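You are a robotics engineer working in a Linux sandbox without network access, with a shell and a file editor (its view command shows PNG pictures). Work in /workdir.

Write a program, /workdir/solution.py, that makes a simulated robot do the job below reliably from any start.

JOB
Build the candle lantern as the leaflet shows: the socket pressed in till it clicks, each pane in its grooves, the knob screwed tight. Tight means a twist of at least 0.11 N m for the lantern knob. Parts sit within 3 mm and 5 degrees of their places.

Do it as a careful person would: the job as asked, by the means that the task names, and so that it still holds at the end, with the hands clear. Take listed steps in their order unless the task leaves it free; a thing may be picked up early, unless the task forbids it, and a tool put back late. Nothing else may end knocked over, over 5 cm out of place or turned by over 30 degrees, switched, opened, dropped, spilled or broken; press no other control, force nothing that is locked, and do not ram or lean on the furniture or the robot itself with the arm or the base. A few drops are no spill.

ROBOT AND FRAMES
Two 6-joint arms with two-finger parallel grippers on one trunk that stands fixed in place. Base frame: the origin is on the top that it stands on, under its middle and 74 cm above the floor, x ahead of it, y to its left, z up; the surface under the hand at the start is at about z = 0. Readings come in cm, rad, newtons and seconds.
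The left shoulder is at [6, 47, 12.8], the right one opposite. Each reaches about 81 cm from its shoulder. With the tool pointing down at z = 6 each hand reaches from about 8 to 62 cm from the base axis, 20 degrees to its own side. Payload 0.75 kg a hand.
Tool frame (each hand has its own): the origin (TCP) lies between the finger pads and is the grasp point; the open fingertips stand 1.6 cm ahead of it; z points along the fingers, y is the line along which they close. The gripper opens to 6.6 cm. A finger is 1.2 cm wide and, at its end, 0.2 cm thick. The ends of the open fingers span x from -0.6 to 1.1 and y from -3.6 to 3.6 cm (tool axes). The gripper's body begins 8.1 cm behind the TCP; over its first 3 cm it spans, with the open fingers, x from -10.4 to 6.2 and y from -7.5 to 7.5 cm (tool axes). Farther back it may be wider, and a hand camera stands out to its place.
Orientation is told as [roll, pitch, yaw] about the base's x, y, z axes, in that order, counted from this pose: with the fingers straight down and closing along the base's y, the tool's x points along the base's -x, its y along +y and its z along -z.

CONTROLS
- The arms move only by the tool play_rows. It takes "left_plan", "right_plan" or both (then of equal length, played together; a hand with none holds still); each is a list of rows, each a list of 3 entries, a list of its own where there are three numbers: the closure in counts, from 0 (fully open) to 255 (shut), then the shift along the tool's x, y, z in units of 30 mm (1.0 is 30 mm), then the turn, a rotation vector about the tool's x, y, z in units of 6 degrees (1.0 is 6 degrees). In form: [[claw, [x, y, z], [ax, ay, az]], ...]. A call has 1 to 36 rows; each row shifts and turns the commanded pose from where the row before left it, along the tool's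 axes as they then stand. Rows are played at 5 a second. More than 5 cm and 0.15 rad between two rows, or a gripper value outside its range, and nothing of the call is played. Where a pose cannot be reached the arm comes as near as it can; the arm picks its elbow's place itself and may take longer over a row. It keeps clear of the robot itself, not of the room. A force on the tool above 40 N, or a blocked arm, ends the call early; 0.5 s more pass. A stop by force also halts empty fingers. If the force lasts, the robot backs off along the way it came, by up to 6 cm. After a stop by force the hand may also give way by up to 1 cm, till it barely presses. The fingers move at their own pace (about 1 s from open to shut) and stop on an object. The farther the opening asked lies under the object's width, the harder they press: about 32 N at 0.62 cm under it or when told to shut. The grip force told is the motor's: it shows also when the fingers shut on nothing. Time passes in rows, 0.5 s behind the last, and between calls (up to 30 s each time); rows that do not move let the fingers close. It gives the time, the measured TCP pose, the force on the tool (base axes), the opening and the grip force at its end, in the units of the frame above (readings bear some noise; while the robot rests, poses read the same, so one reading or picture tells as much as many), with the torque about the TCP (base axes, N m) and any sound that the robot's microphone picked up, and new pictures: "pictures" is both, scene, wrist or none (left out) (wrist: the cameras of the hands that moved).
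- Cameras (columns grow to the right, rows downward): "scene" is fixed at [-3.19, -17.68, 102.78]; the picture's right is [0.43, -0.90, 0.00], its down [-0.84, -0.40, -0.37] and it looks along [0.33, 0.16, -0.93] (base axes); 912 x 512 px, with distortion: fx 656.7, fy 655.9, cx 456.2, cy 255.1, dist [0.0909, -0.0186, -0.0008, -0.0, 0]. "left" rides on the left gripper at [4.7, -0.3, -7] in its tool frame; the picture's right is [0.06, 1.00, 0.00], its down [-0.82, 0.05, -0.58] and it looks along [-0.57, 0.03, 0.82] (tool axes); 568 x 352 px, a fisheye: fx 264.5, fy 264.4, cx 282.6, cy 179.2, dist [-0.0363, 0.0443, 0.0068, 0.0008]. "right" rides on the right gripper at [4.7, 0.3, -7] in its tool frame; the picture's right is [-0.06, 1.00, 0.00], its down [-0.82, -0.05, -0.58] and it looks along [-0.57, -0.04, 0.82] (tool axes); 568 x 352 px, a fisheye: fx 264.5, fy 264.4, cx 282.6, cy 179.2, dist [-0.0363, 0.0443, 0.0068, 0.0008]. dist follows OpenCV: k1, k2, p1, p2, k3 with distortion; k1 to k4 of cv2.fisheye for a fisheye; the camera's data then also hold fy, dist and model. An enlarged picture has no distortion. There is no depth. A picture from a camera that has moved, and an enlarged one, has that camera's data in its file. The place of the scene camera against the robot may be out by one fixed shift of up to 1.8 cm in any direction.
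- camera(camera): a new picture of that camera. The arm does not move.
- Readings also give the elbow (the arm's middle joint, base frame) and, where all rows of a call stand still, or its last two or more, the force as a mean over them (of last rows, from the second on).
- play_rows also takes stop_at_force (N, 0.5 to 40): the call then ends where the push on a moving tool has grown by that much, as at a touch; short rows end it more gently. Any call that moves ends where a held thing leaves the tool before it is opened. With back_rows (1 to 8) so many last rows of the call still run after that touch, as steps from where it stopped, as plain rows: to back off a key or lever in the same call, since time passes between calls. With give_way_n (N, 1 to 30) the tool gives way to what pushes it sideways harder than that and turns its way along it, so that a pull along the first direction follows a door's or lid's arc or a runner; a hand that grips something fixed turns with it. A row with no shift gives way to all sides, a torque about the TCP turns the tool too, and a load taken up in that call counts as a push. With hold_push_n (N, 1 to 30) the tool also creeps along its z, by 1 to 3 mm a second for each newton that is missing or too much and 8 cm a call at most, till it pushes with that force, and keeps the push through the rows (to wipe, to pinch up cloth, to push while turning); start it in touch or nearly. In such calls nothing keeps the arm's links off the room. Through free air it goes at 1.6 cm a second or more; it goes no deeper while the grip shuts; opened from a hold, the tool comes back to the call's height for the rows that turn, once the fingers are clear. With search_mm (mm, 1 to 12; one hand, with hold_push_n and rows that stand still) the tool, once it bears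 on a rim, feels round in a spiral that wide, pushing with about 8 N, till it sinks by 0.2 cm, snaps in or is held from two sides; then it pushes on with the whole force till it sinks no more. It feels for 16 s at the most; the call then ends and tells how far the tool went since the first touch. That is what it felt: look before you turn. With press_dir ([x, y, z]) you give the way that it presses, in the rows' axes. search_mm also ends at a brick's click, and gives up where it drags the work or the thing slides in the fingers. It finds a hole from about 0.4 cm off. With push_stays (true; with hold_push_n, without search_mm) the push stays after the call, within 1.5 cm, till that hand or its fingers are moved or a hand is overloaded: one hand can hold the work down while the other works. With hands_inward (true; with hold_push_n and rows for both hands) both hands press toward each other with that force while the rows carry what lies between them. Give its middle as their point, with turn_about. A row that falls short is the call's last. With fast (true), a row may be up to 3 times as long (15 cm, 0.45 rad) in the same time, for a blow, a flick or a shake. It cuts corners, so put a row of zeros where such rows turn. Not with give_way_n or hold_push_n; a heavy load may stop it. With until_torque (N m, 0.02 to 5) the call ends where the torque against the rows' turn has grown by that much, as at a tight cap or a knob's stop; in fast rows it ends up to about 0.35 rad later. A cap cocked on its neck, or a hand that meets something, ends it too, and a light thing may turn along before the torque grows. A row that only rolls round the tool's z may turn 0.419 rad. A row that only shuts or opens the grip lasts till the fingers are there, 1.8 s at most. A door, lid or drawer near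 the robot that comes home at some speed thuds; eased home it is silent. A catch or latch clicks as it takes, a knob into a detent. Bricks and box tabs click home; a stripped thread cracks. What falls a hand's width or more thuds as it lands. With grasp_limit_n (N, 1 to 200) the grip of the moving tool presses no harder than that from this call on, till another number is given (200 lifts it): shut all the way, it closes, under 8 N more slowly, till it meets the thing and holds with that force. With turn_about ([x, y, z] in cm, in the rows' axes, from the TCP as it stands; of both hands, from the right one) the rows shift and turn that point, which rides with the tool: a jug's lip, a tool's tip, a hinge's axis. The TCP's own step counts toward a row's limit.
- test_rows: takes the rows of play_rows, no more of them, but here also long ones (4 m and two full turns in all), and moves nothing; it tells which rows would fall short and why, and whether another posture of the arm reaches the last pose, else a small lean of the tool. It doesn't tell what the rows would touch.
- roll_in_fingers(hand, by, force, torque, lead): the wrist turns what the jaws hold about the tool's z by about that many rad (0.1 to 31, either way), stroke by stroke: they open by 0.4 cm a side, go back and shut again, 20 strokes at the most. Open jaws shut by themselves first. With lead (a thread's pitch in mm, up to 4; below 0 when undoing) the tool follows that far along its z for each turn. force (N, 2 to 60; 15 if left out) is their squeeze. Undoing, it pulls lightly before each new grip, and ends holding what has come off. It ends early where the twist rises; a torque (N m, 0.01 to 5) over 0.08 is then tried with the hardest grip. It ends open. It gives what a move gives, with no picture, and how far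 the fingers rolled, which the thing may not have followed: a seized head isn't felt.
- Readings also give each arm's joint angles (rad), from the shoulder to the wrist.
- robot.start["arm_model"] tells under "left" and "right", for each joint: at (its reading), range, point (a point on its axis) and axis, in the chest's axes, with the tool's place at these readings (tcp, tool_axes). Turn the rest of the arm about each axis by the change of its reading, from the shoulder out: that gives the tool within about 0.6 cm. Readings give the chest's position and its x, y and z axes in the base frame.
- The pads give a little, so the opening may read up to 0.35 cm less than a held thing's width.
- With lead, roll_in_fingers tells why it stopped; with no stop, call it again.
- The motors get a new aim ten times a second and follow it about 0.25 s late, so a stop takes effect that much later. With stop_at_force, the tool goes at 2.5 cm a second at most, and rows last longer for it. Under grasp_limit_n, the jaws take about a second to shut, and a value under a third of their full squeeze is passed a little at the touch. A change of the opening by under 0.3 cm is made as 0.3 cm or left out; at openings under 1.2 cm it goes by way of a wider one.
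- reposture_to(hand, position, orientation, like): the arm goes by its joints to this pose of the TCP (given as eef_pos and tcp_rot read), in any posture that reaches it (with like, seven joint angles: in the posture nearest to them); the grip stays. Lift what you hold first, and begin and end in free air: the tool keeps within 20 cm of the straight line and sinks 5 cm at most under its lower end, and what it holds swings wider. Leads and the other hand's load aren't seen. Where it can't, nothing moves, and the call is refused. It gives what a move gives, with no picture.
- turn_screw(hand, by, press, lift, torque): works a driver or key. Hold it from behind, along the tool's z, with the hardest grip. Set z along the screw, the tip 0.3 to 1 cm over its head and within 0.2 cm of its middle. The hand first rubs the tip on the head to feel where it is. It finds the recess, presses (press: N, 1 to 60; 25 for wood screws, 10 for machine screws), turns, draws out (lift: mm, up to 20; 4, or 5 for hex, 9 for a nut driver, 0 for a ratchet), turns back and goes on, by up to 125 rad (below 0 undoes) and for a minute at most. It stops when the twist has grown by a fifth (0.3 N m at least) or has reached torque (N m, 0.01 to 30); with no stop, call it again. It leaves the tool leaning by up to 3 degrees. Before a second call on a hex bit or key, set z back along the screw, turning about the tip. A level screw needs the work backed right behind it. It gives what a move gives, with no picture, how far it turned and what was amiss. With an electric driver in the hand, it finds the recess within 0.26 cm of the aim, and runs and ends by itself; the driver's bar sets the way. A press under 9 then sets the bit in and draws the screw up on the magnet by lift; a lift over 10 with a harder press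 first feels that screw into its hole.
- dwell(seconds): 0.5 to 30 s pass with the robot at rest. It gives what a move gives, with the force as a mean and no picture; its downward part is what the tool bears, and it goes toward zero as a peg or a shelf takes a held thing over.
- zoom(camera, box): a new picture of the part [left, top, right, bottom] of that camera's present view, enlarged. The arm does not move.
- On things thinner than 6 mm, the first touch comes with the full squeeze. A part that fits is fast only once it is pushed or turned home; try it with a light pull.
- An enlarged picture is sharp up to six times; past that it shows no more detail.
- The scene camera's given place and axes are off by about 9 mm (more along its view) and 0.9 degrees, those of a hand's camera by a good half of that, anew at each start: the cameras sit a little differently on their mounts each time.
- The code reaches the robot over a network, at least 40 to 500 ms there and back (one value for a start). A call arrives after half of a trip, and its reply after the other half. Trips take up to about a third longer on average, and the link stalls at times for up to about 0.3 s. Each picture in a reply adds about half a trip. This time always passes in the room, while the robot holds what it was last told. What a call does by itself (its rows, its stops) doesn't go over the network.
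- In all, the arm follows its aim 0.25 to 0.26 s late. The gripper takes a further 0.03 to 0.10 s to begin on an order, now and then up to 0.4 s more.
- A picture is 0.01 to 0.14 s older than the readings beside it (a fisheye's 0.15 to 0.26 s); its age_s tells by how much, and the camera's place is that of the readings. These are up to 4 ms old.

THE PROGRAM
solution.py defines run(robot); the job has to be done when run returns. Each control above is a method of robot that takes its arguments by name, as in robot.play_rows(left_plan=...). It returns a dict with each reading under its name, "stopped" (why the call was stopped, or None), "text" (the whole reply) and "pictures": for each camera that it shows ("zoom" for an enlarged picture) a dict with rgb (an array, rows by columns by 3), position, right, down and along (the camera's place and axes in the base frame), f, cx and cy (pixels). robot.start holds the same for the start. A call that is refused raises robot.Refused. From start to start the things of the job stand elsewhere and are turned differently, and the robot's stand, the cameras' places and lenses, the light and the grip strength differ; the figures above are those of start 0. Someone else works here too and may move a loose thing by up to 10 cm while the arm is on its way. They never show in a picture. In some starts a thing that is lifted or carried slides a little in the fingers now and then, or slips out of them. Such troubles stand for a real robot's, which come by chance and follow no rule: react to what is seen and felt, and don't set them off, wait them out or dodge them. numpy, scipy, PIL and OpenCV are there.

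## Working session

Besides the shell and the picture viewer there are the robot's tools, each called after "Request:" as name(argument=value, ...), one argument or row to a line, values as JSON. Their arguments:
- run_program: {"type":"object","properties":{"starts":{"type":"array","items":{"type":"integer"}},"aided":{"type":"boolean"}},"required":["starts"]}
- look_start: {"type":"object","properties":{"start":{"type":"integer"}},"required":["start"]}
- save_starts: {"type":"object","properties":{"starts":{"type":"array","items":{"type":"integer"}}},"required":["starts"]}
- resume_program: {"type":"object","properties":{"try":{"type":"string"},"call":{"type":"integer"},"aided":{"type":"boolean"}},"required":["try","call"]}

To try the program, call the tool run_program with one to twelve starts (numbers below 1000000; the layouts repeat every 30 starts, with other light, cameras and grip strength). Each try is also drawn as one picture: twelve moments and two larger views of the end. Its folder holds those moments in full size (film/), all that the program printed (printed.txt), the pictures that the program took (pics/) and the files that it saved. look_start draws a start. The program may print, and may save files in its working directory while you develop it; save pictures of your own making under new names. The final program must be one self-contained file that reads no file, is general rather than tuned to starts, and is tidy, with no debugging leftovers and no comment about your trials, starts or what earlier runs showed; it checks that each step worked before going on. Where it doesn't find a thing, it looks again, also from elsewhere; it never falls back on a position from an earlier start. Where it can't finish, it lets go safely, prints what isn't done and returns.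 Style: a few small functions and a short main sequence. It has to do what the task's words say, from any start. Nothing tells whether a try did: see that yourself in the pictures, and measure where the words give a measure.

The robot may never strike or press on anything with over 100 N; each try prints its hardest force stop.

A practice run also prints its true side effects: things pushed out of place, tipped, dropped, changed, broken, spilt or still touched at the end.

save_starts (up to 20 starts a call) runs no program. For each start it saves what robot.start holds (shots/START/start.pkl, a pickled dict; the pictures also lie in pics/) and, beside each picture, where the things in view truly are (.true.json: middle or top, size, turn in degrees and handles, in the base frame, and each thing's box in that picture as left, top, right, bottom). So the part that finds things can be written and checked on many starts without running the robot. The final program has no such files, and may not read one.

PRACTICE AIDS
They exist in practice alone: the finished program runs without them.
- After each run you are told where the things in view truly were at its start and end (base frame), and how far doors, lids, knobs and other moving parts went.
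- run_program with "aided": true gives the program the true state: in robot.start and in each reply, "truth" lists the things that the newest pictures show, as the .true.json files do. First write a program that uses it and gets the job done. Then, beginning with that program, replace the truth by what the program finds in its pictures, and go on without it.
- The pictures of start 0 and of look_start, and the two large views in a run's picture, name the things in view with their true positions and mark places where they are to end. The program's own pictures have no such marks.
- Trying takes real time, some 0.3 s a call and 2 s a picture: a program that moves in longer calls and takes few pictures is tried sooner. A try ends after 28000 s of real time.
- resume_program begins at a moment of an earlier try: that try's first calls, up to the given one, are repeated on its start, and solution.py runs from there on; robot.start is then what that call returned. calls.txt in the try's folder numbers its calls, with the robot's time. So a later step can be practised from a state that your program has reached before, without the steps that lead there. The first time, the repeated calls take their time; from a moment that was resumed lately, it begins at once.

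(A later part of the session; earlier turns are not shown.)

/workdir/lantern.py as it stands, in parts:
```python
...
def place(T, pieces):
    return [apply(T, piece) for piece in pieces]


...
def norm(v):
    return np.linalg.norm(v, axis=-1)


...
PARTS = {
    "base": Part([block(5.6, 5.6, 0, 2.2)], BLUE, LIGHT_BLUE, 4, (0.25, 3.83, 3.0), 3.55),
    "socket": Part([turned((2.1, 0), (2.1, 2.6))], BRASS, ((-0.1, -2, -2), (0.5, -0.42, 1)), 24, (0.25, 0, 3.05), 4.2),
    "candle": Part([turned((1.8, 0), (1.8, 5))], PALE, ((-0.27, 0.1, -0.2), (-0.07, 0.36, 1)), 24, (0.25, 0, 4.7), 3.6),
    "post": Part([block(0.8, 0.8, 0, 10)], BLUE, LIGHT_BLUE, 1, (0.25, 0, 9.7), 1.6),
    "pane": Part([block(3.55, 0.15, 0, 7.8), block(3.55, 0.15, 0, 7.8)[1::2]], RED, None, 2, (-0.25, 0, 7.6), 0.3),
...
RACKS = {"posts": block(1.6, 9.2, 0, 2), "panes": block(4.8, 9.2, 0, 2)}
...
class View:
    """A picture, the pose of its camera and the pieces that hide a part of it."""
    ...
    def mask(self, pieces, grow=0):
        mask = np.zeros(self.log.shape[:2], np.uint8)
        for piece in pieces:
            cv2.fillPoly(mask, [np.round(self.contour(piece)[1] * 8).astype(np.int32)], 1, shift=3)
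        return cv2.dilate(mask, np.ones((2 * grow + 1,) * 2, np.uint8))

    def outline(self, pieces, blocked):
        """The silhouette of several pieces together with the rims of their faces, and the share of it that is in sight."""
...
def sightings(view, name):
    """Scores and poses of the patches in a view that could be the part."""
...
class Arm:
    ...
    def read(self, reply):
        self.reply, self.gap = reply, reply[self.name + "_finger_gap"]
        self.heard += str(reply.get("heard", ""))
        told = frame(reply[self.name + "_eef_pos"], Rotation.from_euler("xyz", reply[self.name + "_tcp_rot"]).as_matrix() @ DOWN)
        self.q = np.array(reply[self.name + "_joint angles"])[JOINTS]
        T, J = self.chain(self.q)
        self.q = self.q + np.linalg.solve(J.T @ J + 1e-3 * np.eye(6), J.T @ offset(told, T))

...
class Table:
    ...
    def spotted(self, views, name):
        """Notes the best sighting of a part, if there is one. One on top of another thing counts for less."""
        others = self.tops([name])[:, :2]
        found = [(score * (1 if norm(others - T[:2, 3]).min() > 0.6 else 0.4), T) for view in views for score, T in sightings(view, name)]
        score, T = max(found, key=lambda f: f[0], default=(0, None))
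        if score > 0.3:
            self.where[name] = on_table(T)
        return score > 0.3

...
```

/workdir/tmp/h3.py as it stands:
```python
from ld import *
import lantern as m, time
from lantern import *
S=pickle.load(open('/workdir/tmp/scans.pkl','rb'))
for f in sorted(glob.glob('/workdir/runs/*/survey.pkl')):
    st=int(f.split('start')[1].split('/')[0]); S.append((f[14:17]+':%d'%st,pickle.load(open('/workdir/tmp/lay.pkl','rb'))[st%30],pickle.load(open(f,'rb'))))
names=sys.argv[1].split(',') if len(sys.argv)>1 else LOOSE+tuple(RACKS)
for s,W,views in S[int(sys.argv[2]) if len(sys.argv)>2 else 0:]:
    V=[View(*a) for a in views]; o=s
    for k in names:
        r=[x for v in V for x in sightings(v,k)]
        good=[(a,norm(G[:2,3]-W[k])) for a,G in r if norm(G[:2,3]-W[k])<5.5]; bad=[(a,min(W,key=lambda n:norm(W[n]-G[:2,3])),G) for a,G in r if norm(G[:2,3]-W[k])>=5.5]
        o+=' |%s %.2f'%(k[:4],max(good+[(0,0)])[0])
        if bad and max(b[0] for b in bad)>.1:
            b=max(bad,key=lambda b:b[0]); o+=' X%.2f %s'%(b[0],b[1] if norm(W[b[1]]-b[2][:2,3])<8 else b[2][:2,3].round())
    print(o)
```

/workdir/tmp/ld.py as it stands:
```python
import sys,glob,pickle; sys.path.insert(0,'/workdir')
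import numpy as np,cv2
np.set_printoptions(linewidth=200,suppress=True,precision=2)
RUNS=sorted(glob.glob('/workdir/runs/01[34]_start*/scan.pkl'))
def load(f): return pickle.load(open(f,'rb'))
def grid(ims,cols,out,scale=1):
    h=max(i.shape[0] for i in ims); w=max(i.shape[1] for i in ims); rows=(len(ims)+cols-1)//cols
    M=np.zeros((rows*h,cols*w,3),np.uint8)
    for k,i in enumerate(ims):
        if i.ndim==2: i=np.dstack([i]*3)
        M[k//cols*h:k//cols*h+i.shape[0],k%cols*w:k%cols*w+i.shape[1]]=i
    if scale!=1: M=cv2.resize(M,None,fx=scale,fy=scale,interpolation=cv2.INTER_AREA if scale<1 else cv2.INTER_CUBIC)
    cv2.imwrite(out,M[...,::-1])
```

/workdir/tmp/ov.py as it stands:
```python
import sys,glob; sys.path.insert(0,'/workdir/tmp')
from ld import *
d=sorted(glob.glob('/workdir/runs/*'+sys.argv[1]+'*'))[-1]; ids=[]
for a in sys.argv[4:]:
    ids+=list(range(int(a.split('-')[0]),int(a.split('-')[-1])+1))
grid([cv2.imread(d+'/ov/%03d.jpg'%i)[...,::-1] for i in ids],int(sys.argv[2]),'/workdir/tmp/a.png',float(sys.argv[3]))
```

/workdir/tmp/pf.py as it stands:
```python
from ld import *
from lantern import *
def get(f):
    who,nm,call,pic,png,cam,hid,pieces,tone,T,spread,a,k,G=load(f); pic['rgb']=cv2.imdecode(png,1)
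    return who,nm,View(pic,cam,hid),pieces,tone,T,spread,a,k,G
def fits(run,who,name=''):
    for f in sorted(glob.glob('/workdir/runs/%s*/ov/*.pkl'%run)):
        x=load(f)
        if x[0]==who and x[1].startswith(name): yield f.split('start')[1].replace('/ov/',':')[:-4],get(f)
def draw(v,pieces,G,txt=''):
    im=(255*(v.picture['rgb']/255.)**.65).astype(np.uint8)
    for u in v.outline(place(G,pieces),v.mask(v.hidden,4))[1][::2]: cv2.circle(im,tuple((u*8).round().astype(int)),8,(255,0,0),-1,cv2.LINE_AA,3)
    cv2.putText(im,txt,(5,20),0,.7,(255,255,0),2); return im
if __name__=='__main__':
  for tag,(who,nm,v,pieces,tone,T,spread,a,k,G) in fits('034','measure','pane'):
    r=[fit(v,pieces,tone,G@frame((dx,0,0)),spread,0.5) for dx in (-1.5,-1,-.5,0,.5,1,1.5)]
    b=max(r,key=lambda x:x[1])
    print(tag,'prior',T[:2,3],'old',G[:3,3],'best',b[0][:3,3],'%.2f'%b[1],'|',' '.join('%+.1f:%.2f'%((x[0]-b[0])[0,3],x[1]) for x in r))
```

Request:
run_program(
  starts=[69,70,71,72,73,74,75,76,77,78,79,80],
)

```text
start 69: the program ran to its end; ended at 100 s after 44 calls; force stops 0; side effects: none; picture: runs/036_start69/film.png
truly, at the start (base frame, cm): lantern base middle [17.4, -5.7, 1.1], turned -42.0 degrees; votive candle middle [14.6, 16.9, 2.9], turned 108.0 degrees; grooved post middle [20.5, 23.9, 5.5], turned 90.0 degrees; amber pane middle [33.5, 23.8, 4.4], turned 0.0 degrees; grooved post middle [20.5, 19.3, 5.5], turned 90.0 degrees; amber pane middle [33.5, 19.4, 4.4], turned 0.0 degrees; grooved post middle [20.5, 14.7, 5.5], turned 90.0 degrees; amber pane middle [33.5, 14.8, 4.4], turned 0.0 degrees; grooved post middle [20.5, 10.1, 5.5], turned 90.0 degrees; amber pane middle [33.5, 10.0, 4.4], turned 0.0 degrees; crown frame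 middle [34.9, -5.2, 0.9], turned -123.0 degrees; lantern roof middle [24.8, -47.9, 3.4], turned -37.0 degrees; copper cowl middle [35.4, -35.3, 0.8], turned 80.0 degrees; candle socket middle [13.5, 33.3, 1.3], turned -38.0 degrees; lantern knob middle [45.5, -49.1, 1.2], turned 49.0 degrees; lantern leaflet middle [55.4, -10.9, 13.3], turned -91.0 degrees
truly, at the end (base frame, cm): lantern base middle [17.4, -5.7, 1.1], turned -42.0 degrees; votive candle middle [14.6, 16.9, 2.9], turned 108.0 degrees; grooved post middle [20.5, 23.9, 5.5], turned 90.0 degrees; amber pane middle [33.5, 23.8, 4.4], turned 0.0 degrees; grooved post middle [20.5, 19.3, 5.5], turned 90.0 degrees; amber pane middle [33.5, 19.4, 4.4], turned 0.0 degrees; grooved post middle [20.5, 14.7, 5.5], turned 90.0 degrees; amber pane middle [33.5, 14.8, 4.4], turned 0.0 degrees; grooved post middle [20.5, 10.1, 5.5], turned 90.0 degrees; amber pane middle [33.5, 10.0, 4.4], turned 0.0 degrees; crown frame middle [34.9, -5.2, 0.9], turned -123.0 degrees; lantern roof middle [24.8, -47.9, 3.4], turned -37.0 degrees; copper cowl middle [35.4, -35.3, 0.8], turned 80.0 degrees; candle socket middle [13.5, 33.3, 1.3], turned -38.0 degrees; lantern knob middle [45.5, -49.1, 1.2], turned 49.0 degrees; wick bridge middle [29.5, 49.0, 0.8], turned -90.0 degrees
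Stopped: the posts is not seen. Not done: socket, candle, post 1, post 2, post 3, post 4, pane 1, pane 2, pane 3, pane 4, crown, roof, cowl, knob

start 70: the program ran to its end; ended at 99 s after 44 calls; force stops 0; side effects: none; picture: runs/036_start70/film.png
truly, at the start (base frame, cm): lantern base middle [21.5, 0.1, 1.1], turned -114.0 degrees; votive candle middle [28.5, 15.0, 2.9], turned 144.0 degrees; grooved post middle [20.5, 33.9, 5.5], turned 90.0 degrees; amber pane middle [33.5, 33.8, 4.4], turned 0.0 degrees; grooved post middle [20.5, 29.3, 5.5], turned 90.0 degrees; amber pane middle [33.5, 29.4, 4.4], turned 0.0 degrees; grooved post middle [20.5, 24.7, 5.5], turned 90.0 degrees; amber pane middle [33.5, 24.8, 4.4], turned 0.0 degrees; grooved post middle [20.5, 20.1, 5.5], turned 90.0 degrees; amber pane middle [33.5, 20.0, 4.4], turned 0.0 degrees; crown frame middle [24.1, -24.0, 0.9], turned -56.0 degrees; lantern roof middle [26.6, -39.3, 3.4], turned 172.0 degrees; copper cowl middle [37.7, -15.6, 0.8], turned 9.0 degrees; candle socket middle [4.6, 21.8, 1.3], turned -157.0 degrees; lantern knob middle [45.4, -29.8, 1.2], turned 114.0 degrees; lantern leaflet middle [55.0, -1.0, 13.3], turned -90.0 degrees
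truly, at the end (base frame, cm): lantern base middle [21.5, 0.1, 1.1], turned -114.0 degrees; votive candle middle [28.5, 15.0, 2.9], turned 144.0 degrees; grooved post middle [20.5, 33.9, 5.5], turned 90.0 degrees; amber pane middle [33.5, 33.8, 4.4], turned 0.0 degrees; grooved post middle [20.5, 29.3, 5.5], turned 90.0 degrees; amber pane middle [33.5, 29.4, 4.4], turned 0.0 degrees; grooved post middle [20.5, 24.7, 5.5], turned 90.0 degrees; amber pane middle [33.5, 24.8, 4.4], turned 0.0 degrees; grooved post middle [20.5, 20.1, 5.5], turned 90.0 degrees; amber pane middle [33.5, 20.0, 4.4], turned 0.0 degrees; crown frame middle [24.1, -24.0, 0.9], turned -56.0 degrees; lantern roof middle [26.6, -39.3, 3.4], turned 172.0 degrees; copper cowl middle [37.7, -15.6, 0.8], turned 9.0 degrees; candle socket middle [4.6, 21.8, 1.3], turned -157.0 degrees; lantern knob middle [45.4, -29.8, 1.2], turned 114.0 degrees; wick bridge middle [29.5, 59.0, 0.8], turned -90.0 degrees
Stopped: the posts is not seen. Not done: socket, candle, post 1, post 2, post 3, post 4, pane 1, pane 2, pane 3, pane 4, crown, roof, cowl, knob

start 71: the program ran to its end; ended at 89 s after 44 calls; force stops 0; side effects: none; picture: runs/036_start71/film.png
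truly, at the start (base frame, cm): lantern base middle [20.0, 0.3, 1.1], turned -169.0 degrees; votive candle middle [10.4, 25.6, 2.9], turned -3.0 degrees; grooved post middle [20.5, 38.9, 5.5], turned 90.0 degrees; amber pane middle [33.5, 38.8, 4.4], turned 0.0 degrees; grooved post middle [20.5, 34.3, 5.5], turned 90.0 degrees; amber pane middle [33.5, 34.4, 4.4], turned 0.0 degrees; grooved post middle [20.5, 29.7, 5.5], turned 90.0 degrees; amber pane middle [33.5, 29.8, 4.4], turned 0.0 degrees; grooved post middle [20.5, 25.1, 5.5], turned 90.0 degrees; amber pane middle [33.5, 25.0, 4.4], turned 0.0 degrees; crown frame middle [25.9, -20.0, 0.9], turned -4.0 degrees; lantern roof middle [6.5, -30.4, 3.4], turned 165.0 degrees; copper cowl middle [32.5, -36.3, 0.8], turned -6.0 degrees; candle socket middle [27.1, 13.0, 1.3], turned -44.0 degrees; lantern knob middle [38.2, -15.8, 1.2], turned -109.0 degrees; lantern leaflet middle [55.0, -7.3, 13.3], turned -82.0 degrees
truly, at the end (base frame, cm): lantern base middle [20.0, 0.3, 1.1], turned -169.0 degrees; votive candle middle [10.4, 25.6, 2.9], turned -3.0 degrees; grooved post middle [20.5, 38.9, 5.5], turned 90.0 degrees; amber pane middle [33.5, 38.8, 4.4], turned 0.0 degrees; grooved post middle [20.5, 34.3, 5.5], turned 90.0 degrees; amber pane middle [33.5, 34.4, 4.4], turned 0.0 degrees; grooved post middle [20.5, 29.7, 5.5], turned 90.0 degrees; amber pane middle [33.5, 29.8, 4.4], turned 0.0 degrees; grooved post middle [20.5, 25.1, 5.5], turned 90.0 degrees; amber pane middle [33.5, 25.0, 4.4], turned 0.0 degrees; crown frame middle [25.9, -20.0, 0.9], turned -4.0 degrees; lantern roof middle [6.5, -30.4, 3.4], turned 165.0 degrees; copper cowl middle [32.5, -36.3, 0.8], turned -6.0 degrees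; candle socket middle [27.1, 13.0, 1.3], turned -44.0 degrees; lantern knob middle [38.2, -15.8, 1.2], turned -109.0 degrees; wick bridge middle [29.5, 64.0, 0.8], turned -90.0 degrees
Stopped: the posts is not seen. Not done: socket, candle, post 1, post 2, post 3, post 4, pane 1, pane 2, pane 3, pane 4, crown, roof, cowl, knob

start 72: the program ran to its end; ended at 92 s after 44 calls; force stops 0; side effects: none; picture: runs/036_start72/film.png
truly, at the start (base frame, cm): lantern base middle [27.3, -4.8, 1.1], turned -102.0 degrees; votive candle middle [-1.1, 24.4, 2.9], turned 35.0 degrees; grooved post middle [20.5, 28.9, 5.5], turned 90.0 degrees; amber pane middle [33.5, 28.8, 4.4], turned 0.0 degrees; grooved post middle [20.5, 24.3, 5.5], turned 90.0 degrees; amber pane middle [33.5, 24.4, 4.4], turned 0.0 degrees; grooved post middle [20.5, 19.7, 5.5], turned 90.0 degrees; amber pane middle [33.5, 19.8, 4.4], turned 0.0 degrees; grooved post middle [20.5, 15.1, 5.5], turned 90.0 degrees; amber pane middle [33.5, 15.0, 4.4], turned 0.0 degrees; crown frame middle [9.3, -20.2, 0.9], turned 115.0 degrees; lantern roof middle [31.6, -42.4, 3.4], turned 125.0 degrees; copper cowl middle [30.8, -23.3, 0.8], turned 5.0 degrees; candle socket middle [23.0, -18.1, 1.3], turned -12.0 degrees; lantern knob middle [38.6, -9.5, 1.2], turned -89.0 degrees; lantern leaflet middle [53.2, -14.5, 13.3], turned -93.0 degrees
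truly, at the end (base frame, cm): lantern base middle [27.3, -4.8, 1.1], turned -102.0 degrees; votive candle middle [-1.1, 24.4, 2.9], turned 35.0 degrees; grooved post middle [20.5, 28.9, 5.5], turned 90.0 degrees; amber pane middle [33.5, 28.8, 4.4], turned 0.0 degrees; grooved post middle [20.5, 24.3, 5.5], turned 90.0 degrees; amber pane middle [33.5, 24.4, 4.4], turned 0.0 degrees; grooved post middle [20.5, 19.7, 5.5], turned 90.0 degrees; amber pane middle [33.5, 19.8, 4.4], turned 0.0 degrees; grooved post middle [20.5, 15.1, 5.5], turned 90.0 degrees; amber pane middle [33.5, 15.0, 4.4], turned 0.0 degrees; crown frame middle [9.3, -20.2, 0.9], turned 115.0 degrees; lantern roof middle [31.6, -42.4, 3.4], turned 125.0 degrees; copper cowl middle [30.8, -23.3, 0.8], turned 5.0 degrees; candle socket middle [23.0, -18.1, 1.3], turned -12.0 degrees; lantern knob middle [38.6, -9.5, 1.2], turned -89.0 degrees; wick bridge middle [29.5, 54.0, 0.8], turned -90.0 degrees
Stopped: the panes is not seen. Not done: socket, candle, post 1, post 2, post 3, post 4, pane 1, pane 2, pane 3, pane 4, crown, roof, cowl, knob

start 73: the program ran to its end; ended at 96 s after 44 calls; force stops 0; side effects: none; picture: runs/036_start73/film.png
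truly, at the start (base frame, cm): lantern base middle [26.0, -0.5, 1.1], turned 172.0 degrees; votive candle middle [1.2, 34.3, 2.9], turned -82.0 degrees; grooved post middle [20.5, 33.9, 5.5], turned 90.0 degrees; amber pane middle [33.5, 33.8, 4.4], turned 0.0 degrees; grooved post middle [20.5, 29.3, 5.5], turned 90.0 degrees; amber pane middle [33.5, 29.4, 4.4], turned 0.0 degrees; grooved post middle [20.5, 24.7, 5.5], turned 90.0 degrees; amber pane middle [33.5, 24.8, 4.4], turned 0.0 degrees; grooved post middle [20.5, 20.1, 5.5], turned 90.0 degrees; amber pane middle [33.5, 20.0, 4.4], turned 0.0 degrees; crown frame middle [21.2, -18.4, 0.9], turned 4.0 degrees; lantern roof middle [23.3, -36.5, 3.4], turned 37.0 degrees; copper cowl middle [37.9, -20.0, 0.8], turned 178.0 degrees; candle socket middle [25.6, 13.6, 1.3], turned -158.0 degrees; lantern knob middle [32.5, -14.2, 1.2], turned -76.0 degrees; lantern leaflet middle [55.4, 4.8, 13.3], turned -85.0 degrees
truly, at the end (base frame, cm): lantern base middle [26.0, -0.5, 1.1], turned 172.0 degrees; votive candle middle [1.2, 34.3, 2.9], turned -82.0 degrees; grooved post middle [20.5, 33.9, 5.5], turned 90.0 degrees; amber pane middle [33.5, 33.8, 4.4], turned 0.0 degrees; grooved post middle [20.5, 29.3, 5.5], turned 90.0 degrees; amber pane middle [33.5, 29.4, 4.4], turned 0.0 degrees; grooved post middle [20.5, 24.7, 5.5], turned 90.0 degrees; amber pane middle [33.5, 24.8, 4.4], turned 0.0 degrees; grooved post middle [20.5, 20.1, 5.5], turned 90.0 degrees; amber pane middle [33.5, 20.0, 4.4], turned 0.0 degrees; crown frame middle [21.2, -18.4, 0.9], turned 4.0 degrees; lantern roof middle [23.3, -36.5, 3.4], turned 37.0 degrees; copper cowl middle [37.9, -20.0, 0.8], turned 178.0 degrees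; candle socket middle [25.6, 13.6, 1.3], turned -158.0 degrees; lantern knob middle [32.5, -14.2, 1.2], turned -76.0 degrees; wick bridge middle [29.5, 59.0, 0.8], turned -90.0 degrees
Stopped: the posts is not seen. Not done: socket, candle, post 1, post 2, post 3, post 4, pane 1, pane 2, pane 3, pane 4, crown, roof, cowl, knob

start 74: the program ran to its end; ended at 92 s after 44 calls; force stops 0; side effects: none; picture: runs/036_start74/film.png
truly, at the start (base frame, cm): lantern base middle [36.1, -4.8, 1.1], turned -104.0 degrees; votive candle middle [16.4, -3.7, 2.9], turned -146.0 degrees; grooved post middle [25.5, 23.9, 5.5], turned 90.0 degrees; amber pane middle [38.5, 23.8, 4.4], turned 0.0 degrees; grooved post middle [25.5, 19.3, 5.5], turned 90.0 degrees; amber pane middle [38.5, 19.4, 4.4], turned 0.0 degrees; grooved post middle [25.5, 14.7, 5.5], turned 90.0 degrees; amber pane middle [38.5, 14.8, 4.4], turned 0.0 degrees; grooved post middle [25.5, 10.1, 5.5], turned 90.0 degrees; amber pane middle [38.5, 10.0, 4.4], turned 0.0 degrees; crown frame middle [23.0, -27.1, 0.9], turned 167.0 degrees; lantern roof middle [35.3, -54.5, 3.4], turned 22.0 degrees; copper cowl middle [36.9, -26.3, 0.8], turned -177.0 degrees; candle socket middle [20.6, 29.9, 1.3], turned 91.0 degrees; lantern knob middle [43.7, -16.4, 1.2], turned 167.0 degrees; lantern leaflet middle [62.3, -10.1, 13.3], turned -92.0 degrees
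truly, at the end (base frame, cm): lantern base middle [36.1, -4.8, 1.1], turned -104.0 degrees; votive candle middle [16.4, -3.7, 2.9], turned -146.0 degrees; grooved post middle [25.5, 23.9, 5.5], turned 90.0 degrees; amber pane middle [38.5, 23.8, 4.4], turned 0.0 degrees; grooved post middle [25.5, 19.3, 5.5], turned 90.0 degrees; amber pane middle [38.5, 19.4, 4.4], turned 0.0 degrees; grooved post middle [25.5, 14.7, 5.5], turned 90.0 degrees; amber pane middle [38.5, 14.8, 4.4], turned 0.0 degrees; grooved post middle [25.5, 10.1, 5.5], turned 90.0 degrees; amber pane middle [38.5, 10.0, 4.4], turned 0.0 degrees; crown frame middle [23.0, -27.1, 0.9], turned 167.0 degrees; lantern roof middle [35.3, -54.5, 3.4], turned 22.0 degrees; copper cowl middle [36.9, -26.3, 0.8], turned -177.0 degrees; candle socket middle [20.6, 29.9, 1.3], turned 91.0 degrees; lantern knob middle [43.7, -16.4, 1.2], turned 167.0 degrees; pouring pan middle [26.5, 49.0, 1.1], turned -90.0 degrees
Stopped: the panes is not seen. Not done: socket, candle, post 1, post 2, post 3, post 4, pane 1, pane 2, pane 3, pane 4, crown, roof, cowl, knob

start 75: the program ran to its end; ended at 93 s after 46 calls; force stops 0; side effects: none; picture: runs/036_start75/film.png
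truly, at the start (base frame, cm): lantern base middle [33.4, -7.4, 1.1], turned -67.0 degrees; votive candle middle [20.9, -2.8, 2.9], turned -130.0 degrees; grooved post middle [20.5, 28.9, 5.5], turned 90.0 degrees; amber pane middle [33.5, 28.8, 4.4], turned 0.0 degrees; grooved post middle [20.5, 24.3, 5.5], turned 90.0 degrees; amber pane middle [33.5, 24.4, 4.4], turned 0.0 degrees; grooved post middle [20.5, 19.7, 5.5], turned 90.0 degrees; amber pane middle [33.5, 19.8, 4.4], turned 0.0 degrees; grooved post middle [20.5, 15.1, 5.5], turned 90.0 degrees; amber pane middle [33.5, 15.0, 4.4], turned 0.0 degrees; crown frame middle [8.7, -24.2, 0.9], turned 67.0 degrees; lantern roof middle [39.3, -22.5, 3.4], turned 88.0 degrees; copper cowl middle [52.9, -34.7, 0.8], turned -146.0 degrees; candle socket middle [11.3, 19.7, 1.3], turned 170.0 degrees; lantern knob middle [32.9, -37.0, 1.2], turned -70.0 degrees; lantern leaflet middle [57.7, -7.2, 13.3], turned -91.0 degrees
truly, at the end (base frame, cm): lantern base middle [33.4, -7.4, 1.1], turned -67.0 degrees; votive candle middle [20.9, -2.8, 2.9], turned -130.0 degrees; grooved post middle [20.5, 28.9, 5.5], turned 90.0 degrees; amber pane middle [33.5, 28.8, 4.4], turned 0.0 degrees; grooved post middle [20.5, 24.3, 5.5], turned 90.0 degrees; amber pane middle [33.5, 24.4, 4.4], turned 0.0 degrees; grooved post middle [20.5, 19.7, 5.5], turned 90.0 degrees; amber pane middle [33.5, 19.8, 4.4], turned 0.0 degrees; grooved post middle [20.5, 15.1, 5.5], turned 90.0 degrees; amber pane middle [33.5, 15.0, 4.4], turned 0.0 degrees; crown frame middle [8.7, -24.2, 0.9], turned 67.0 degrees; lantern roof middle [39.3, -22.5, 3.4], turned 88.0 degrees; copper cowl middle [52.9, -34.7, 0.8], turned -146.0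 degrees; candle socket middle [11.3, 19.7, 1.3], turned 170.0 degrees; lantern knob middle [32.9, -37.0, 1.2], turned -70.0 degrees; wick bridge middle [29.5, 54.0, 0.8], turned -90.0 degrees
Stopped: the panes is not seen. Not done: socket, candle, post 1, post 2, post 3, post 4, pane 1, pane 2, pane 3, pane 4, crown, roof, cowl, knob

start 76: the program ran to its end; ended at 100 s after 44 calls; force stops 0; side effects: none; picture: runs/036_start76/film.png
truly, at the start (base frame, cm): lantern base middle [34.8, -7.1, 1.1], turned -34.0 degrees; votive candle middle [22.9, -2.3, 2.9], turned 150.0 degrees; grooved post middle [25.5, 33.9, 5.5], turned 90.0 degrees; amber pane middle [38.5, 33.8, 4.4], turned 0.0 degrees; grooved post middle [25.5, 29.3, 5.5], turned 90.0 degrees; amber pane middle [38.5, 29.4, 4.4], turned 0.0 degrees; grooved post middle [25.5, 24.7, 5.5], turned 90.0 degrees; amber pane middle [38.5, 24.8, 4.4], turned 0.0 degrees; grooved post middle [25.5, 20.1, 5.5], turned 90.0 degrees; amber pane middle [38.5, 20.0, 4.4], turned 0.0 degrees; crown frame middle [31.0, -25.3, 0.9], turned -18.0 degrees; lantern roof middle [22.2, -40.3, 3.4], turned 2.0 degrees; copper cowl middle [44.4, -26.4, 0.8], turned 69.0 degrees; candle socket middle [31.0, 9.4, 1.3], turned -83.0 degrees; lantern knob middle [54.7, -34.7, 1.2], turned 169.0 degrees; lantern leaflet middle [61.5, -9.6, 13.3], turned -87.0 degrees
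truly, at the end (base frame, cm): lantern base middle [34.8, -7.1, 1.1], turned -34.0 degrees; votive candle middle [22.9, -2.3, 2.9], turned 150.0 degrees; grooved post middle [25.5, 33.9, 5.5], turned 90.0 degrees; amber pane middle [38.5, 33.8, 4.4], turned 0.0 degrees; grooved post middle [25.5, 29.3, 5.5], turned 90.0 degrees; amber pane middle [38.5, 29.4, 4.4], turned 0.0 degrees; grooved post middle [25.5, 24.7, 5.5], turned 90.0 degrees; amber pane middle [38.5, 24.8, 4.4], turned 0.0 degrees; grooved post middle [25.5, 20.1, 5.5], turned 90.0 degrees; amber pane middle [38.5, 20.0, 4.4], turned 0.0 degrees; crown frame middle [31.0, -25.3, 0.9], turned -18.0 degrees; lantern roof middle [22.2, -40.3, 3.4], turned 2.0 degrees; copper cowl middle [44.4, -26.4, 0.8], turned 69.0 degrees; candle socket middle [31.0, 9.4, 1.3], turned -83.0 degrees; lantern knob middle [54.7, -34.7, 1.2], turned 169.0 degrees; pouring pan middle [26.5, 59.0, 1.1], turned -90.0 degrees
Stopped: the panes is not seen. Not done: socket, candle, post 1, post 2, post 3, post 4, pane 1, pane 2, pane 3, pane 4, crown, roof, cowl, knob

start 77: the program ran to its end; ended at 93 s after 46 calls; force stops 0; side effects: none; picture: runs/036_start77/film.png
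truly, at the start (base frame, cm): lantern base middle [20.0, -11.1, 1.1], turned -61.0 degrees; votive candle middle [39.5, -20.0, 2.9], turned 20.0 degrees; grooved post middle [25.5, 23.9, 5.5], turned 90.0 degrees; amber pane middle [38.5, 23.8, 4.4], turned 0.0 degrees; grooved post middle [25.5, 19.3, 5.5], turned 90.0 degrees; amber pane middle [38.5, 19.4, 4.4], turned 0.0 degrees; grooved post middle [25.5, 14.7, 5.5], turned 90.0 degrees; amber pane middle [38.5, 14.8, 4.4], turned 0.0 degrees; grooved post middle [25.5, 10.1, 5.5], turned 90.0 degrees; amber pane middle [38.5, 10.0, 4.4], turned 0.0 degrees; crown frame middle [18.8, -29.3, 0.9], turned -129.0 degrees; lantern roof middle [45.9, -53.2, 3.4], turned 96.0 degrees; copper cowl middle [43.0, -5.1, 0.8], turned -59.0 degrees; candle socket middle [34.1, -0.6, 1.3], turned -99.0 degrees; lantern knob middle [31.9, -10.6, 1.2], turned -146.0 degrees; lantern leaflet middle [58.5, -18.5, 13.3], turned -90.0 degrees
truly, at the end (base frame, cm): lantern base middle [20.0, -11.1, 1.1], turned -61.0 degrees; votive candle middle [39.5, -20.0, 2.9], turned 20.0 degrees; grooved post middle [25.5, 23.9, 5.5], turned 90.0 degrees; amber pane middle [38.5, 23.8, 4.4], turned 0.0 degrees; grooved post middle [25.5, 19.3, 5.5], turned 90.0 degrees; amber pane middle [38.5, 19.4, 4.4], turned 0.0 degrees; grooved post middle [25.5, 14.7, 5.5], turned 90.0 degrees; amber pane middle [38.5, 14.8, 4.4], turned 0.0 degrees; grooved post middle [25.5, 10.1, 5.5], turned 90.0 degrees; amber pane middle [38.5, 10.0, 4.4], turned 0.0 degrees; crown frame middle [18.8, -29.3, 0.9], turned -129.0 degrees; lantern roof middle [45.9, -53.2, 3.4], turned 96.0 degrees; copper cowl middle [43.0, -5.1, 0.8], turned -59.0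 degrees; candle socket middle [34.1, -0.6, 1.3], turned -99.0 degrees; lantern knob middle [31.9, -10.6, 1.2], turned -146.0 degrees; pouring pan middle [26.5, 49.0, 1.1], turned -90.0 degrees
Stopped: the panes is not seen. Not done: socket, candle, post 1, post 2, post 3, post 4, pane 1, pane 2, pane 3, pane 4, crown, roof, cowl, knob

start 78: the program ran to its end; ended at 94 s after 44 calls; force stops 0; side effects: none; picture: runs/036_start78/film.png
truly, at the start (base frame, cm): lantern base middle [25.9, 5.9, 1.1], turned -96.0 degrees; votive candle middle [41.1, -4.2, 2.9], turned 178.0 degrees; grooved post middle [25.5, 33.9, 5.5], turned 90.0 degrees; amber pane middle [38.5, 33.8, 4.4], turned 0.0 degrees; grooved post middle [25.5, 29.3, 5.5], turned 90.0 degrees; amber pane middle [38.5, 29.4, 4.4], turned 0.0 degrees; grooved post middle [25.5, 24.7, 5.5], turned 90.0 degrees; amber pane middle [38.5, 24.8, 4.4], turned 0.0 degrees; grooved post middle [25.5, 20.1, 5.5], turned 90.0 degrees; amber pane middle [38.5, 20.0, 4.4], turned 0.0 degrees; crown frame middle [13.6, -15.1, 0.9], turned 77.0 degrees; lantern roof middle [28.8, -34.0, 3.4], turned -113.0 degrees; copper cowl middle [40.9, -40.4, 0.8], turned 55.0 degrees; candle socket middle [40.6, 2.9, 1.3], turned 167.0 degrees; lantern knob middle [37.2, -13.4, 1.2], turned 141.0 degrees; lantern leaflet middle [58.7, 3.5, 13.3], turned -90.0 degrees
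truly, at the end (base frame, cm): lantern base middle [25.9, 5.9, 1.1], turned -96.0 degrees; votive candle middle [41.1, -4.2, 2.9], turned 178.0 degrees; grooved post middle [25.5, 33.9, 5.5], turned 90.0 degrees; amber pane middle [38.5, 33.8, 4.4], turned 0.0 degrees; grooved post middle [25.5, 29.3, 5.5], turned 90.0 degrees; amber pane middle [38.5, 29.4, 4.4], turned 0.0 degrees; grooved post middle [25.5, 24.7, 5.5], turned 90.0 degrees; amber pane middle [38.5, 24.8, 4.4], turned 0.0 degrees; grooved post middle [25.5, 20.1, 5.5], turned 90.0 degrees; amber pane middle [38.5, 20.0, 4.4], turned 0.0 degrees; crown frame middle [13.6, -15.1, 0.9], turned 77.0 degrees; lantern roof middle [28.8, -34.0, 3.4], turned -113.0 degrees; copper cowl middle [40.9, -40.4, 0.8], turned 55.0 degrees; candle socket middle [40.6, 2.9, 1.3], turned 167.0 degrees; lantern knob middle [37.2, -13.4, 1.2], turned 141.0 degrees; pouring pan middle [26.5, 59.0, 1.1], turned -90.0 degrees
Stopped: the panes is not seen. Not done: socket, candle, post 1, post 2, post 3, post 4, pane 1, pane 2, pane 3, pane 4, crown, roof, cowl, knob

start 79: the program ran to its end; ended at 141 s after 77 calls; force stops 0; side effects: none; picture: runs/036_start79/film.png
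truly, at the start (base frame, cm): lantern base middle [27.4, 6.3, 1.1], turned -64.0 degrees; votive candle middle [37.5, -20.7, 2.9], turned -52.0 degrees; grooved post middle [25.5, 33.9, 5.5], turned 90.0 degrees; amber pane middle [38.5, 33.8, 4.4], turned 0.0 degrees; grooved post middle [25.5, 29.3, 5.5], turned 90.0 degrees; amber pane middle [38.5, 29.4, 4.4], turned 0.0 degrees; grooved post middle [25.5, 24.7, 5.5], turned 90.0 degrees; amber pane middle [38.5, 24.8, 4.4], turned 0.0 degrees; grooved post middle [25.5, 20.1, 5.5], turned 90.0 degrees; amber pane middle [38.5, 20.0, 4.4], turned 0.0 degrees; crown frame middle [19.8, -18.3, 0.9], turned 148.0 degrees; lantern roof middle [24.0, -38.1, 3.4], turned -51.0 degrees; copper cowl middle [57.4, -31.3, 0.8], turned 21.0 degrees; candle socket middle [41.3, -0.6, 1.3], turned -79.0 degrees; lantern knob middle [41.8, -27.8, 1.2], turned 21.0 degrees; lantern leaflet middle [61.1, -2.1, 13.3], turned -85.0 degrees
truly, at the end (base frame, cm): lantern base middle [27.4, 6.3, 1.1], turned -64.0 degrees; votive candle middle [37.5, -20.7, 2.9], turned -52.0 degrees; grooved post middle [25.5, 33.9, 5.5], turned 90.0 degrees; amber pane middle [38.5, 33.8, 4.4], turned 0.0 degrees; grooved post middle [25.5, 29.3, 5.5], turned 90.0 degrees; amber pane middle [38.5, 29.4, 4.4], turned 0.0 degrees; grooved post middle [25.5, 24.7, 5.5], turned 90.0 degrees; amber pane middle [38.5, 24.8, 4.4], turned 0.0 degrees; grooved post middle [25.5, 20.1, 5.5], turned 90.0 degrees; amber pane middle [38.5, 20.0, 4.4], turned 0.0 degrees; crown frame middle [19.8, -18.3, 0.9], turned 148.0 degrees; lantern roof middle [24.0, -38.1, 3.4], turned -51.0 degrees; copper cowl middle [57.4, -31.3, 0.8], turned 21.0 degrees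; candle socket middle [41.3, -0.6, 1.3], turned -79.0 degrees; lantern knob middle [41.8, -27.8, 1.2], turned 21.0 degrees; pouring pan middle [26.5, 59.0, 1.1], turned -90.0 degrees
Stopped: the posts is not seen. Not done: socket, candle, post 1, post 2, post 3, post 4, pane 1, pane 2, pane 3, pane 4, crown, roof, cowl, knob

start 80: the program ran to its end; ended at 97 s after 44 calls; force stops 0; side effects: none; picture: runs/036_start80/film.png
truly, at the start (base frame, cm): lantern base middle [25.2, -12.0, 1.1], turned 102.0 degrees; votive candle middle [41.0, -2.8, 2.9], turned 157.0 degrees; grooved post middle [25.5, 28.9, 5.5], turned 90.0 degrees; amber pane middle [38.5, 28.8, 4.4], turned 0.0 degrees; grooved post middle [25.5, 24.3, 5.5], turned 90.0 degrees; amber pane middle [38.5, 24.4, 4.4], turned 0.0 degrees; grooved post middle [25.5, 19.7, 5.5], turned 90.0 degrees; amber pane middle [38.5, 19.8, 4.4], turned 0.0 degrees; grooved post middle [25.5, 15.1, 5.5], turned 90.0 degrees; amber pane middle [38.5, 15.0, 4.4], turned 0.0 degrees; crown frame middle [27.6, -28.1, 0.9], turned -102.0 degrees; lantern roof middle [30.0, -50.5, 3.4], turned 79.0 degrees; copper cowl middle [40.6, 6.3, 0.8], turned 174.0 degrees; candle socket middle [59.4, 22.1, 1.3], turned 16.0 degrees; lantern knob middle [44.8, -31.7, 1.2], turned -41.0 degrees; lantern leaflet middle [60.1, -7.8, 13.3], turned -96.0 degrees
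truly, at the end (base frame, cm): lantern base middle [25.2, -12.0, 1.1], turned 102.0 degrees; votive candle middle [41.0, -2.8, 2.9], turned 157.0 degrees; grooved post middle [25.5, 28.9, 5.5], turned 90.0 degrees; amber pane middle [38.5, 28.8, 4.4], turned 0.0 degrees; grooved post middle [25.5, 24.3, 5.5], turned 90.0 degrees; amber pane middle [38.5, 24.4, 4.4], turned 0.0 degrees; grooved post middle [25.5, 19.7, 5.5], turned 90.0 degrees; amber pane middle [38.5, 19.8, 4.4], turned 0.0 degrees; grooved post middle [25.5, 15.1, 5.5], turned 90.0 degrees; amber pane middle [38.5, 15.0, 4.4], turned 0.0 degrees; crown frame middle [27.6, -28.1, 0.9], turned -102.0 degrees; lantern roof middle [30.0, -50.5, 3.4], turned 79.0 degrees; copper cowl middle [40.6, 6.3, 0.8], turned 174.0 degrees; candle socket middle [59.4, 22.1, 1.3], turned 16.0 degrees; lantern knob middle [44.8, -31.7, 1.2], turned -41.0 degrees; pouring pan middle [26.5, 54.0, 1.1], turned -90.0 degrees
Stopped: the posts is not seen. Not done: socket, candle, post 1, post 2, post 3, post 4, pane 1, pane 2, pane 3, pane 4, crown, roof, cowl, knob
```

```bash
cd /workdir && python - <<'E'
s=open('lantern.py').read()
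a='''(score * (1 if norm(others - T[:2, 3]).min() > 0.6 else 0.4), T) for view in views for score, T in sightings(view, name)]'''
b='''(score * (1 if name in RACKS or norm(others - T[:2, 3]).min() > 0.6 else 0.6), T)
                 for view in views for score, T in sightings(view, name)]'''
assert a in s; open('lantern.py','w').write(s.replace(a,b))
E
for s in 69 72 75 79; do grep -E "measure|lean|where" runs/036_start$s/log.txt | cut -c1-150; done; cd tmp; sed -i "s#for f in sorted(glob.glob('/workdir/runs/\*/survey.pkl')):#for f in sorted(glob.glob('/workdir/runs/0[3-9]*/survey.pkl')):#" h3.py; python h3.py base,socket,candle,crown,roof,cowl,knob,posts,panes 15 | sed 's/ X0.[01][0-9] [a-z]*\(\[[^]]*\]\)\?//g' | cut -c1-200
```

```text
 34   60 where {'posts': [21.0, 17.1], 'panes': [30.8, 16.1], 'base': [16.9, -5.7], 'socket': [13.0, 35.0], 'candle': [12.8, 18.4], 'crown': [34.4, -6
 36   74 fit#7 measure roof p [ 24.22 -47.44   0.05] d [-0.72 -0.73  0.05] [ 0.97  0.65 -0.5 ] match 1.00 seen 1.00 f 596
 36   74  lean right [-1.11 -0.4   0.  ]
 38   76 fit#8 measure roof p [ 25.1  -47.47   0.15] d [0.66 0.28 0.02] [0.58 0.35 0.07] match 1.00 seen 1.00 f 589
 38   76  lean right [-1.57 -0.9  -4.43]
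 41   88 fit#9 measure posts p [19.87 17.84 -0.13] d [-1.17  0.73 -0.13] [ 1.34  1.61 -1.77] match 0.90 seen 1.00 f 366
 41   88  lean left [-0.72 -1.98  0.  ]
 43   90 fit#10 measure posts p [21.01 17.33 -0.14] d [ 0.67 -0.1  -0.07] [-0.33  0.07  0.06] match 0.86 seen 1.00 f 398
 43   90  lean left [-0.92 -1.7   4.56]
 34   54 where {'posts': [18.4, 20.7], 'panes': [32.2, 19.6], 'base': [26.6, -2.9], 'socket': [23.6, -15.5], 'candle': [-4.4, 22.5], 'crown': [8.6, -1
 36   67 fit#7 measure roof p [ 31.82 -41.23  -0.24] d [-0.53 -0.64 -0.24] [ 2.55 -1.16 -0.9 ] match 1.00 seen 1.00 f 574
 36   67  lean right [-1.94  2.05  0.  ]
 38   69 fit#8 measure roof p [ 31.74 -42.15   0.03] d [ 0.25 -0.14  0.05] [ 0.24  0.04 -0.02] match 1.00 seen 1.00 f 592
 38   69  lean right [-2.18  2.01 -1.36]
 41   80 fit#9 measure posts p [18.83 21.94 -0.06] d [ 0.46  1.28 -0.06] [-1.43  4.29  2.1 ] match 0.88 seen 1.00 f 336
 41   80  lean left [-4.54 -0.7   0.  ]
 43   82 fit#10 measure posts p [20.05 22.31  0.19] d [-0.07 -0.07  0.22] [-0.07  0.14 -0.07] match 0.87 seen 1.00 f 362
 43   82  lean left [-4.7  -0.71 -0.29]
 36   56 where {'posts': [22.1, 24.5], 'panes': [34.5, 24.9], 'base': [31.8, -6.9], 'socket': [9.6, 20.6], 'candle': [23.1, -1.1], 'crown': [8.6, -20.
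 38   69 fit#10 measure roof p [ 38.38 -22.23  -0.17] d [-0.12 -1.38 -0.17] [ 1.94  1.86 -0.44] match 0.99 seen 1.00 f 552
 38   69  lean right [-2.7   0.03  0.  ]
 40   71 fit#11 measure roof p [ 39.15 -22.5    0.18] d [0.18 0.3  0.11] [-0.37  0.62 -0.15] match 0.99 seen 1.00 f 556
 40   71  lean right [-2.68 -0.69 -3.  ]
 43   82 fit#12 measure posts p [21.9  23.72 -0.38] d [-0.17 -0.79 -0.38] [ 3.53 -1.82 -1.66] match 0.89 seen 1.00 f 359
 43   82  lean left [ 3.74 -1.47  0.  ]
 45   84 fit#13 measure posts p [21.45 22.31  0.06] d [ 0.08 -0.29  0.09] [-0.24 -0.12 -0.06] match 0.90 seen 1.00 f 385
 45   84  lean left [ 3.75 -1.2   0.29]
 38   60 where {'posts': [22.4, 22.8], 'panes': [39.8, 31.9], 'base': [24.7, 5.8], 'socket': [45.1, 2.2], 'candle': [34.8, -20.4], 'crown': [17.3, -18
 40   73 fit#13 measure roof p [ 22.16 -37.81  -0.3 ] d [ 0.03 -1.9  -0.3 ] [ 1.55  4.1  -1.86] match 0.99 seen 1.00 f 642
 40   73  lean right [-4.1  -1.69  0.  ]
 42   75 fit#14 measure roof p [ 23.88 -37.53   0.15] d [0.39 0.75 0.11] [0.31 0.   0.06] match 1.00 seen 1.00 f 644
 42   75  lean right [-4.4  -1.64 -3.35]
 45   86 fit#15 measure posts p [26.54 20.42 -1.09] d [ 4.1  -2.39 -1.09] [ 5.87  1.22 -8.09] match 0.21 seen 0.89 f 341
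036:69 |base 0.83 |sock 0.63 |cand 0.75 |crow 0.86 |roof 0.82 |cowl 0.95 X0.31 [31.  7.] |knob 0.74 X0.27 panes |post 0.52 |pane 0.65
036:70 |base 0.83 |sock 0.51 X0.21 [38. 17.] |cand 0.89 |crow 0.83 |roof 0.60 |cowl 0.82 X0.20 [37. 16.] |knob 0.64 X0.23 candle |post 0.62 |pane 0.59 X0.20 candle
036:71 |base 0.86 |sock 0.81 |cand 0.73 |crow 0.82 |roof 0.47 |cowl 0.96 X0.20 [35. 24.] |knob 0.70 X0.28 panes |post 0.63 |pane 0.39
036:72 |base 0.77 X0.30 crown |sock 0.84 |cand 0.68 |crow 0.81 |roof 0.90 |cowl 0.96 X0.21 [31. 11.] |knob 0.64 X0.32 panes |post 0.62 |pane 0.72 X0.30 panes
036:73 |base 0.81 |sock 0.85 X0.24 panes |cand 0.51 |crow 0.78 |roof 0.86 |cowl 0.94 |knob 0.74 X0.27 panes |post 0.69 |pane 0.59 X0.21 panes
036:74 |base 0.81 |sock 0.75 X0.34 [39.  7.] |cand 0.83 |crow 0.74 |roof 0.77 |cowl 0.84 X0.36 [40.  6.] |knob 0.68 X0.24 panes |post 0.78 |pane 0.52
036:75 |base 0.88 |sock 0.70 |cand 0.94 X0.21 [48. 11.] |crow 0.56 |roof 0.70 |cowl 0.78 X0.30 panes |knob 0.76 X0.43 socket |post 0.70 |pane 0.57
036:76 |base 0.85 |sock 0.85 |cand 0.94 |crow 0.79 |roof 0.57 |cowl 0.96 X0.29 [38. 16.] |knob 0.74 X0.29 panes |post 0.78 |pane 0.55
036:77 |base 0.84 |sock 0.84 X0.26 [40.  8.] |cand 0.87 |crow 0.79 |roof 0.67 |cowl 0.94 |knob 0.72 X0.28 panes |post 0.71 |pane 0.74
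036:78 |base 0.84 |sock 0.66 X0.27 panes |cand 0.74 |crow 0.80 |roof 0.89 |cowl 0.93 X0.39 panes |knob 0.65 X0.27 socket |post 0.33 |pane 0.45 X0.25 panes
036:79 |base 0.82 X0.23 [28. 15.] |sock 0.73 X0.34 [41.  8.] |cand 0.83 X0.34 candle |crow 0.74 |roof 0.85 |cowl 0.60 |knob 0.67 X0.51 socket |post 0.35 |pane 0.52 X0.22 panes
036:80 |base 0.86 |sock 0.70 |cand 0.69 |crow 0.76 |roof 0.80 |cowl 0.87 X0.23 cowl |knob 0.60 X0.27 panes |post 0.70 |pane 0.48
```

```bash
cd /workdir/tmp && cat > rk.py <<'E'
from pf import *
ims=[]
for st in sys.argv[2:]:
    V=[View(*a) for a in load(glob.glob('/workdir/runs/036_start%s/survey.pkl'%st)[0])]
    for v in V[:4]:
        im=(255*(v.picture['rgb']/255.)**.65).astype(np.uint8); r=sightings(v,sys.argv[1])
        for s,G in r:
            for u in v.outline(place(G,PARTS[sys.argv[1]].pieces),v.mask(v.hidden,4))[1]: cv2.circle(im,tuple((u*8).round().astype(int)),6,(255,0,0),-1,cv2.LINE_AA,3)
        cv2.putText(im,st+' '+' '.join('%.2f %s'%(s,G[:3,3].round(1)) for s,G in r),(5,225),0,.5,(255,255,0),1); ims.append(im[:235,90:480])
grid(ims,4,'a.png',1)
E
python rk.py posts 78 79 69; cp a.png b.png; cd ..; grep -E "calibrate" runs/036_start79/log.txt | cut -c1-140; python tmp/ov.py 036_start79 2 0.5 15 12; python - <<'E'
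import cv2,numpy as np
a=cv2.imread('/workdir/tmp/a.png'); b=cv2.imread('/workdir/tmp/b.png'); a=np.pad(a,((0,0),(0,b.shape[1]-a.shape[1]),(0,0))); cv2.imwrite('/workdir/tmp/a.png',np.vstack([b,a]))
E
```

```text
  4   10 fit#1 calibrate  p [25.86 24.64 26.02] d [-0.01 -0.31  0.02] [-0.1   0.18 -0.1 ] match 0.95 seen 0.40 f 434
  4   10 fit#2 calibrate  p [25.87 24.95 26.  ] d [ 0. -0. -0.] [-0.03  0.07 -0.07] match 0.95 seen 0.42 f 434
  4   10 fit#3 calibrate  p [25.87 24.95 26.  ] d [ 0.  0. -0.] [-0.03  0.05 -0.05] match 0.93 seen 0.42 f 434
  9   20 fit#4 calibrate  p [ 25.81 -25.36  26.1 ] d [-0.31 -0.53  0.73] [-0.08  0.15 -1.28] match 0.74 seen 0.33 f 439
  9   20 fit#5 calibrate  p [ 26.11 -24.82  25.34] d [-0.01  0.01 -0.03] [-0.33 -0.12 -0.4 ] match 0.80 seen 0.35 f 439
  9   20 fit#6 calibrate  p [ 26.12 -24.83  25.37] d [-0.  0. -0.] [-0.17 -0.1  -0.15] match 0.80 seen 0.35 f 439
 11   23 fit#7 calibrate  p [ 19.49 -18.59  26.66] d [-0.31 -0.55  0.71] [-0.11  0.19 -1.28] match 0.80 seen 0.33 f 439
 11   23 fit#8 calibrate  p [ 19.79 -18.03  25.94] d [-0.01  0.01 -0.01] [-0.31 -0.1  -0.38] match 0.87 seen 0.35 f 439
 11   23 fit#9 calibrate  p [ 19.8  -18.04  25.95] d [-0.  0.  0.] [-0.16 -0.07 -0.14] match 0.85 seen 0.35 f 439
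 13   25 fit#10 calibrate  p [ 31.95 -30.2   25.84] d [ 0.1  -0.45 -0.37] [-0.34  0.25 -0.09] match 0.90 seen 0.43 f 439
 13   25 fit#11 calibrate  p [ 31.85 -29.75  26.2 ] d [ 0.   -0.   -0.01] [-0.05  0.13  0.05] match 0.95 seen 0.41 f 439
 13   25 fit#12 calibrate  p [ 31.85 -29.75  26.21] d [-0. -0.  0.] [0.01 0.05 0.04] match 0.96 seen 0.41 f 439
```

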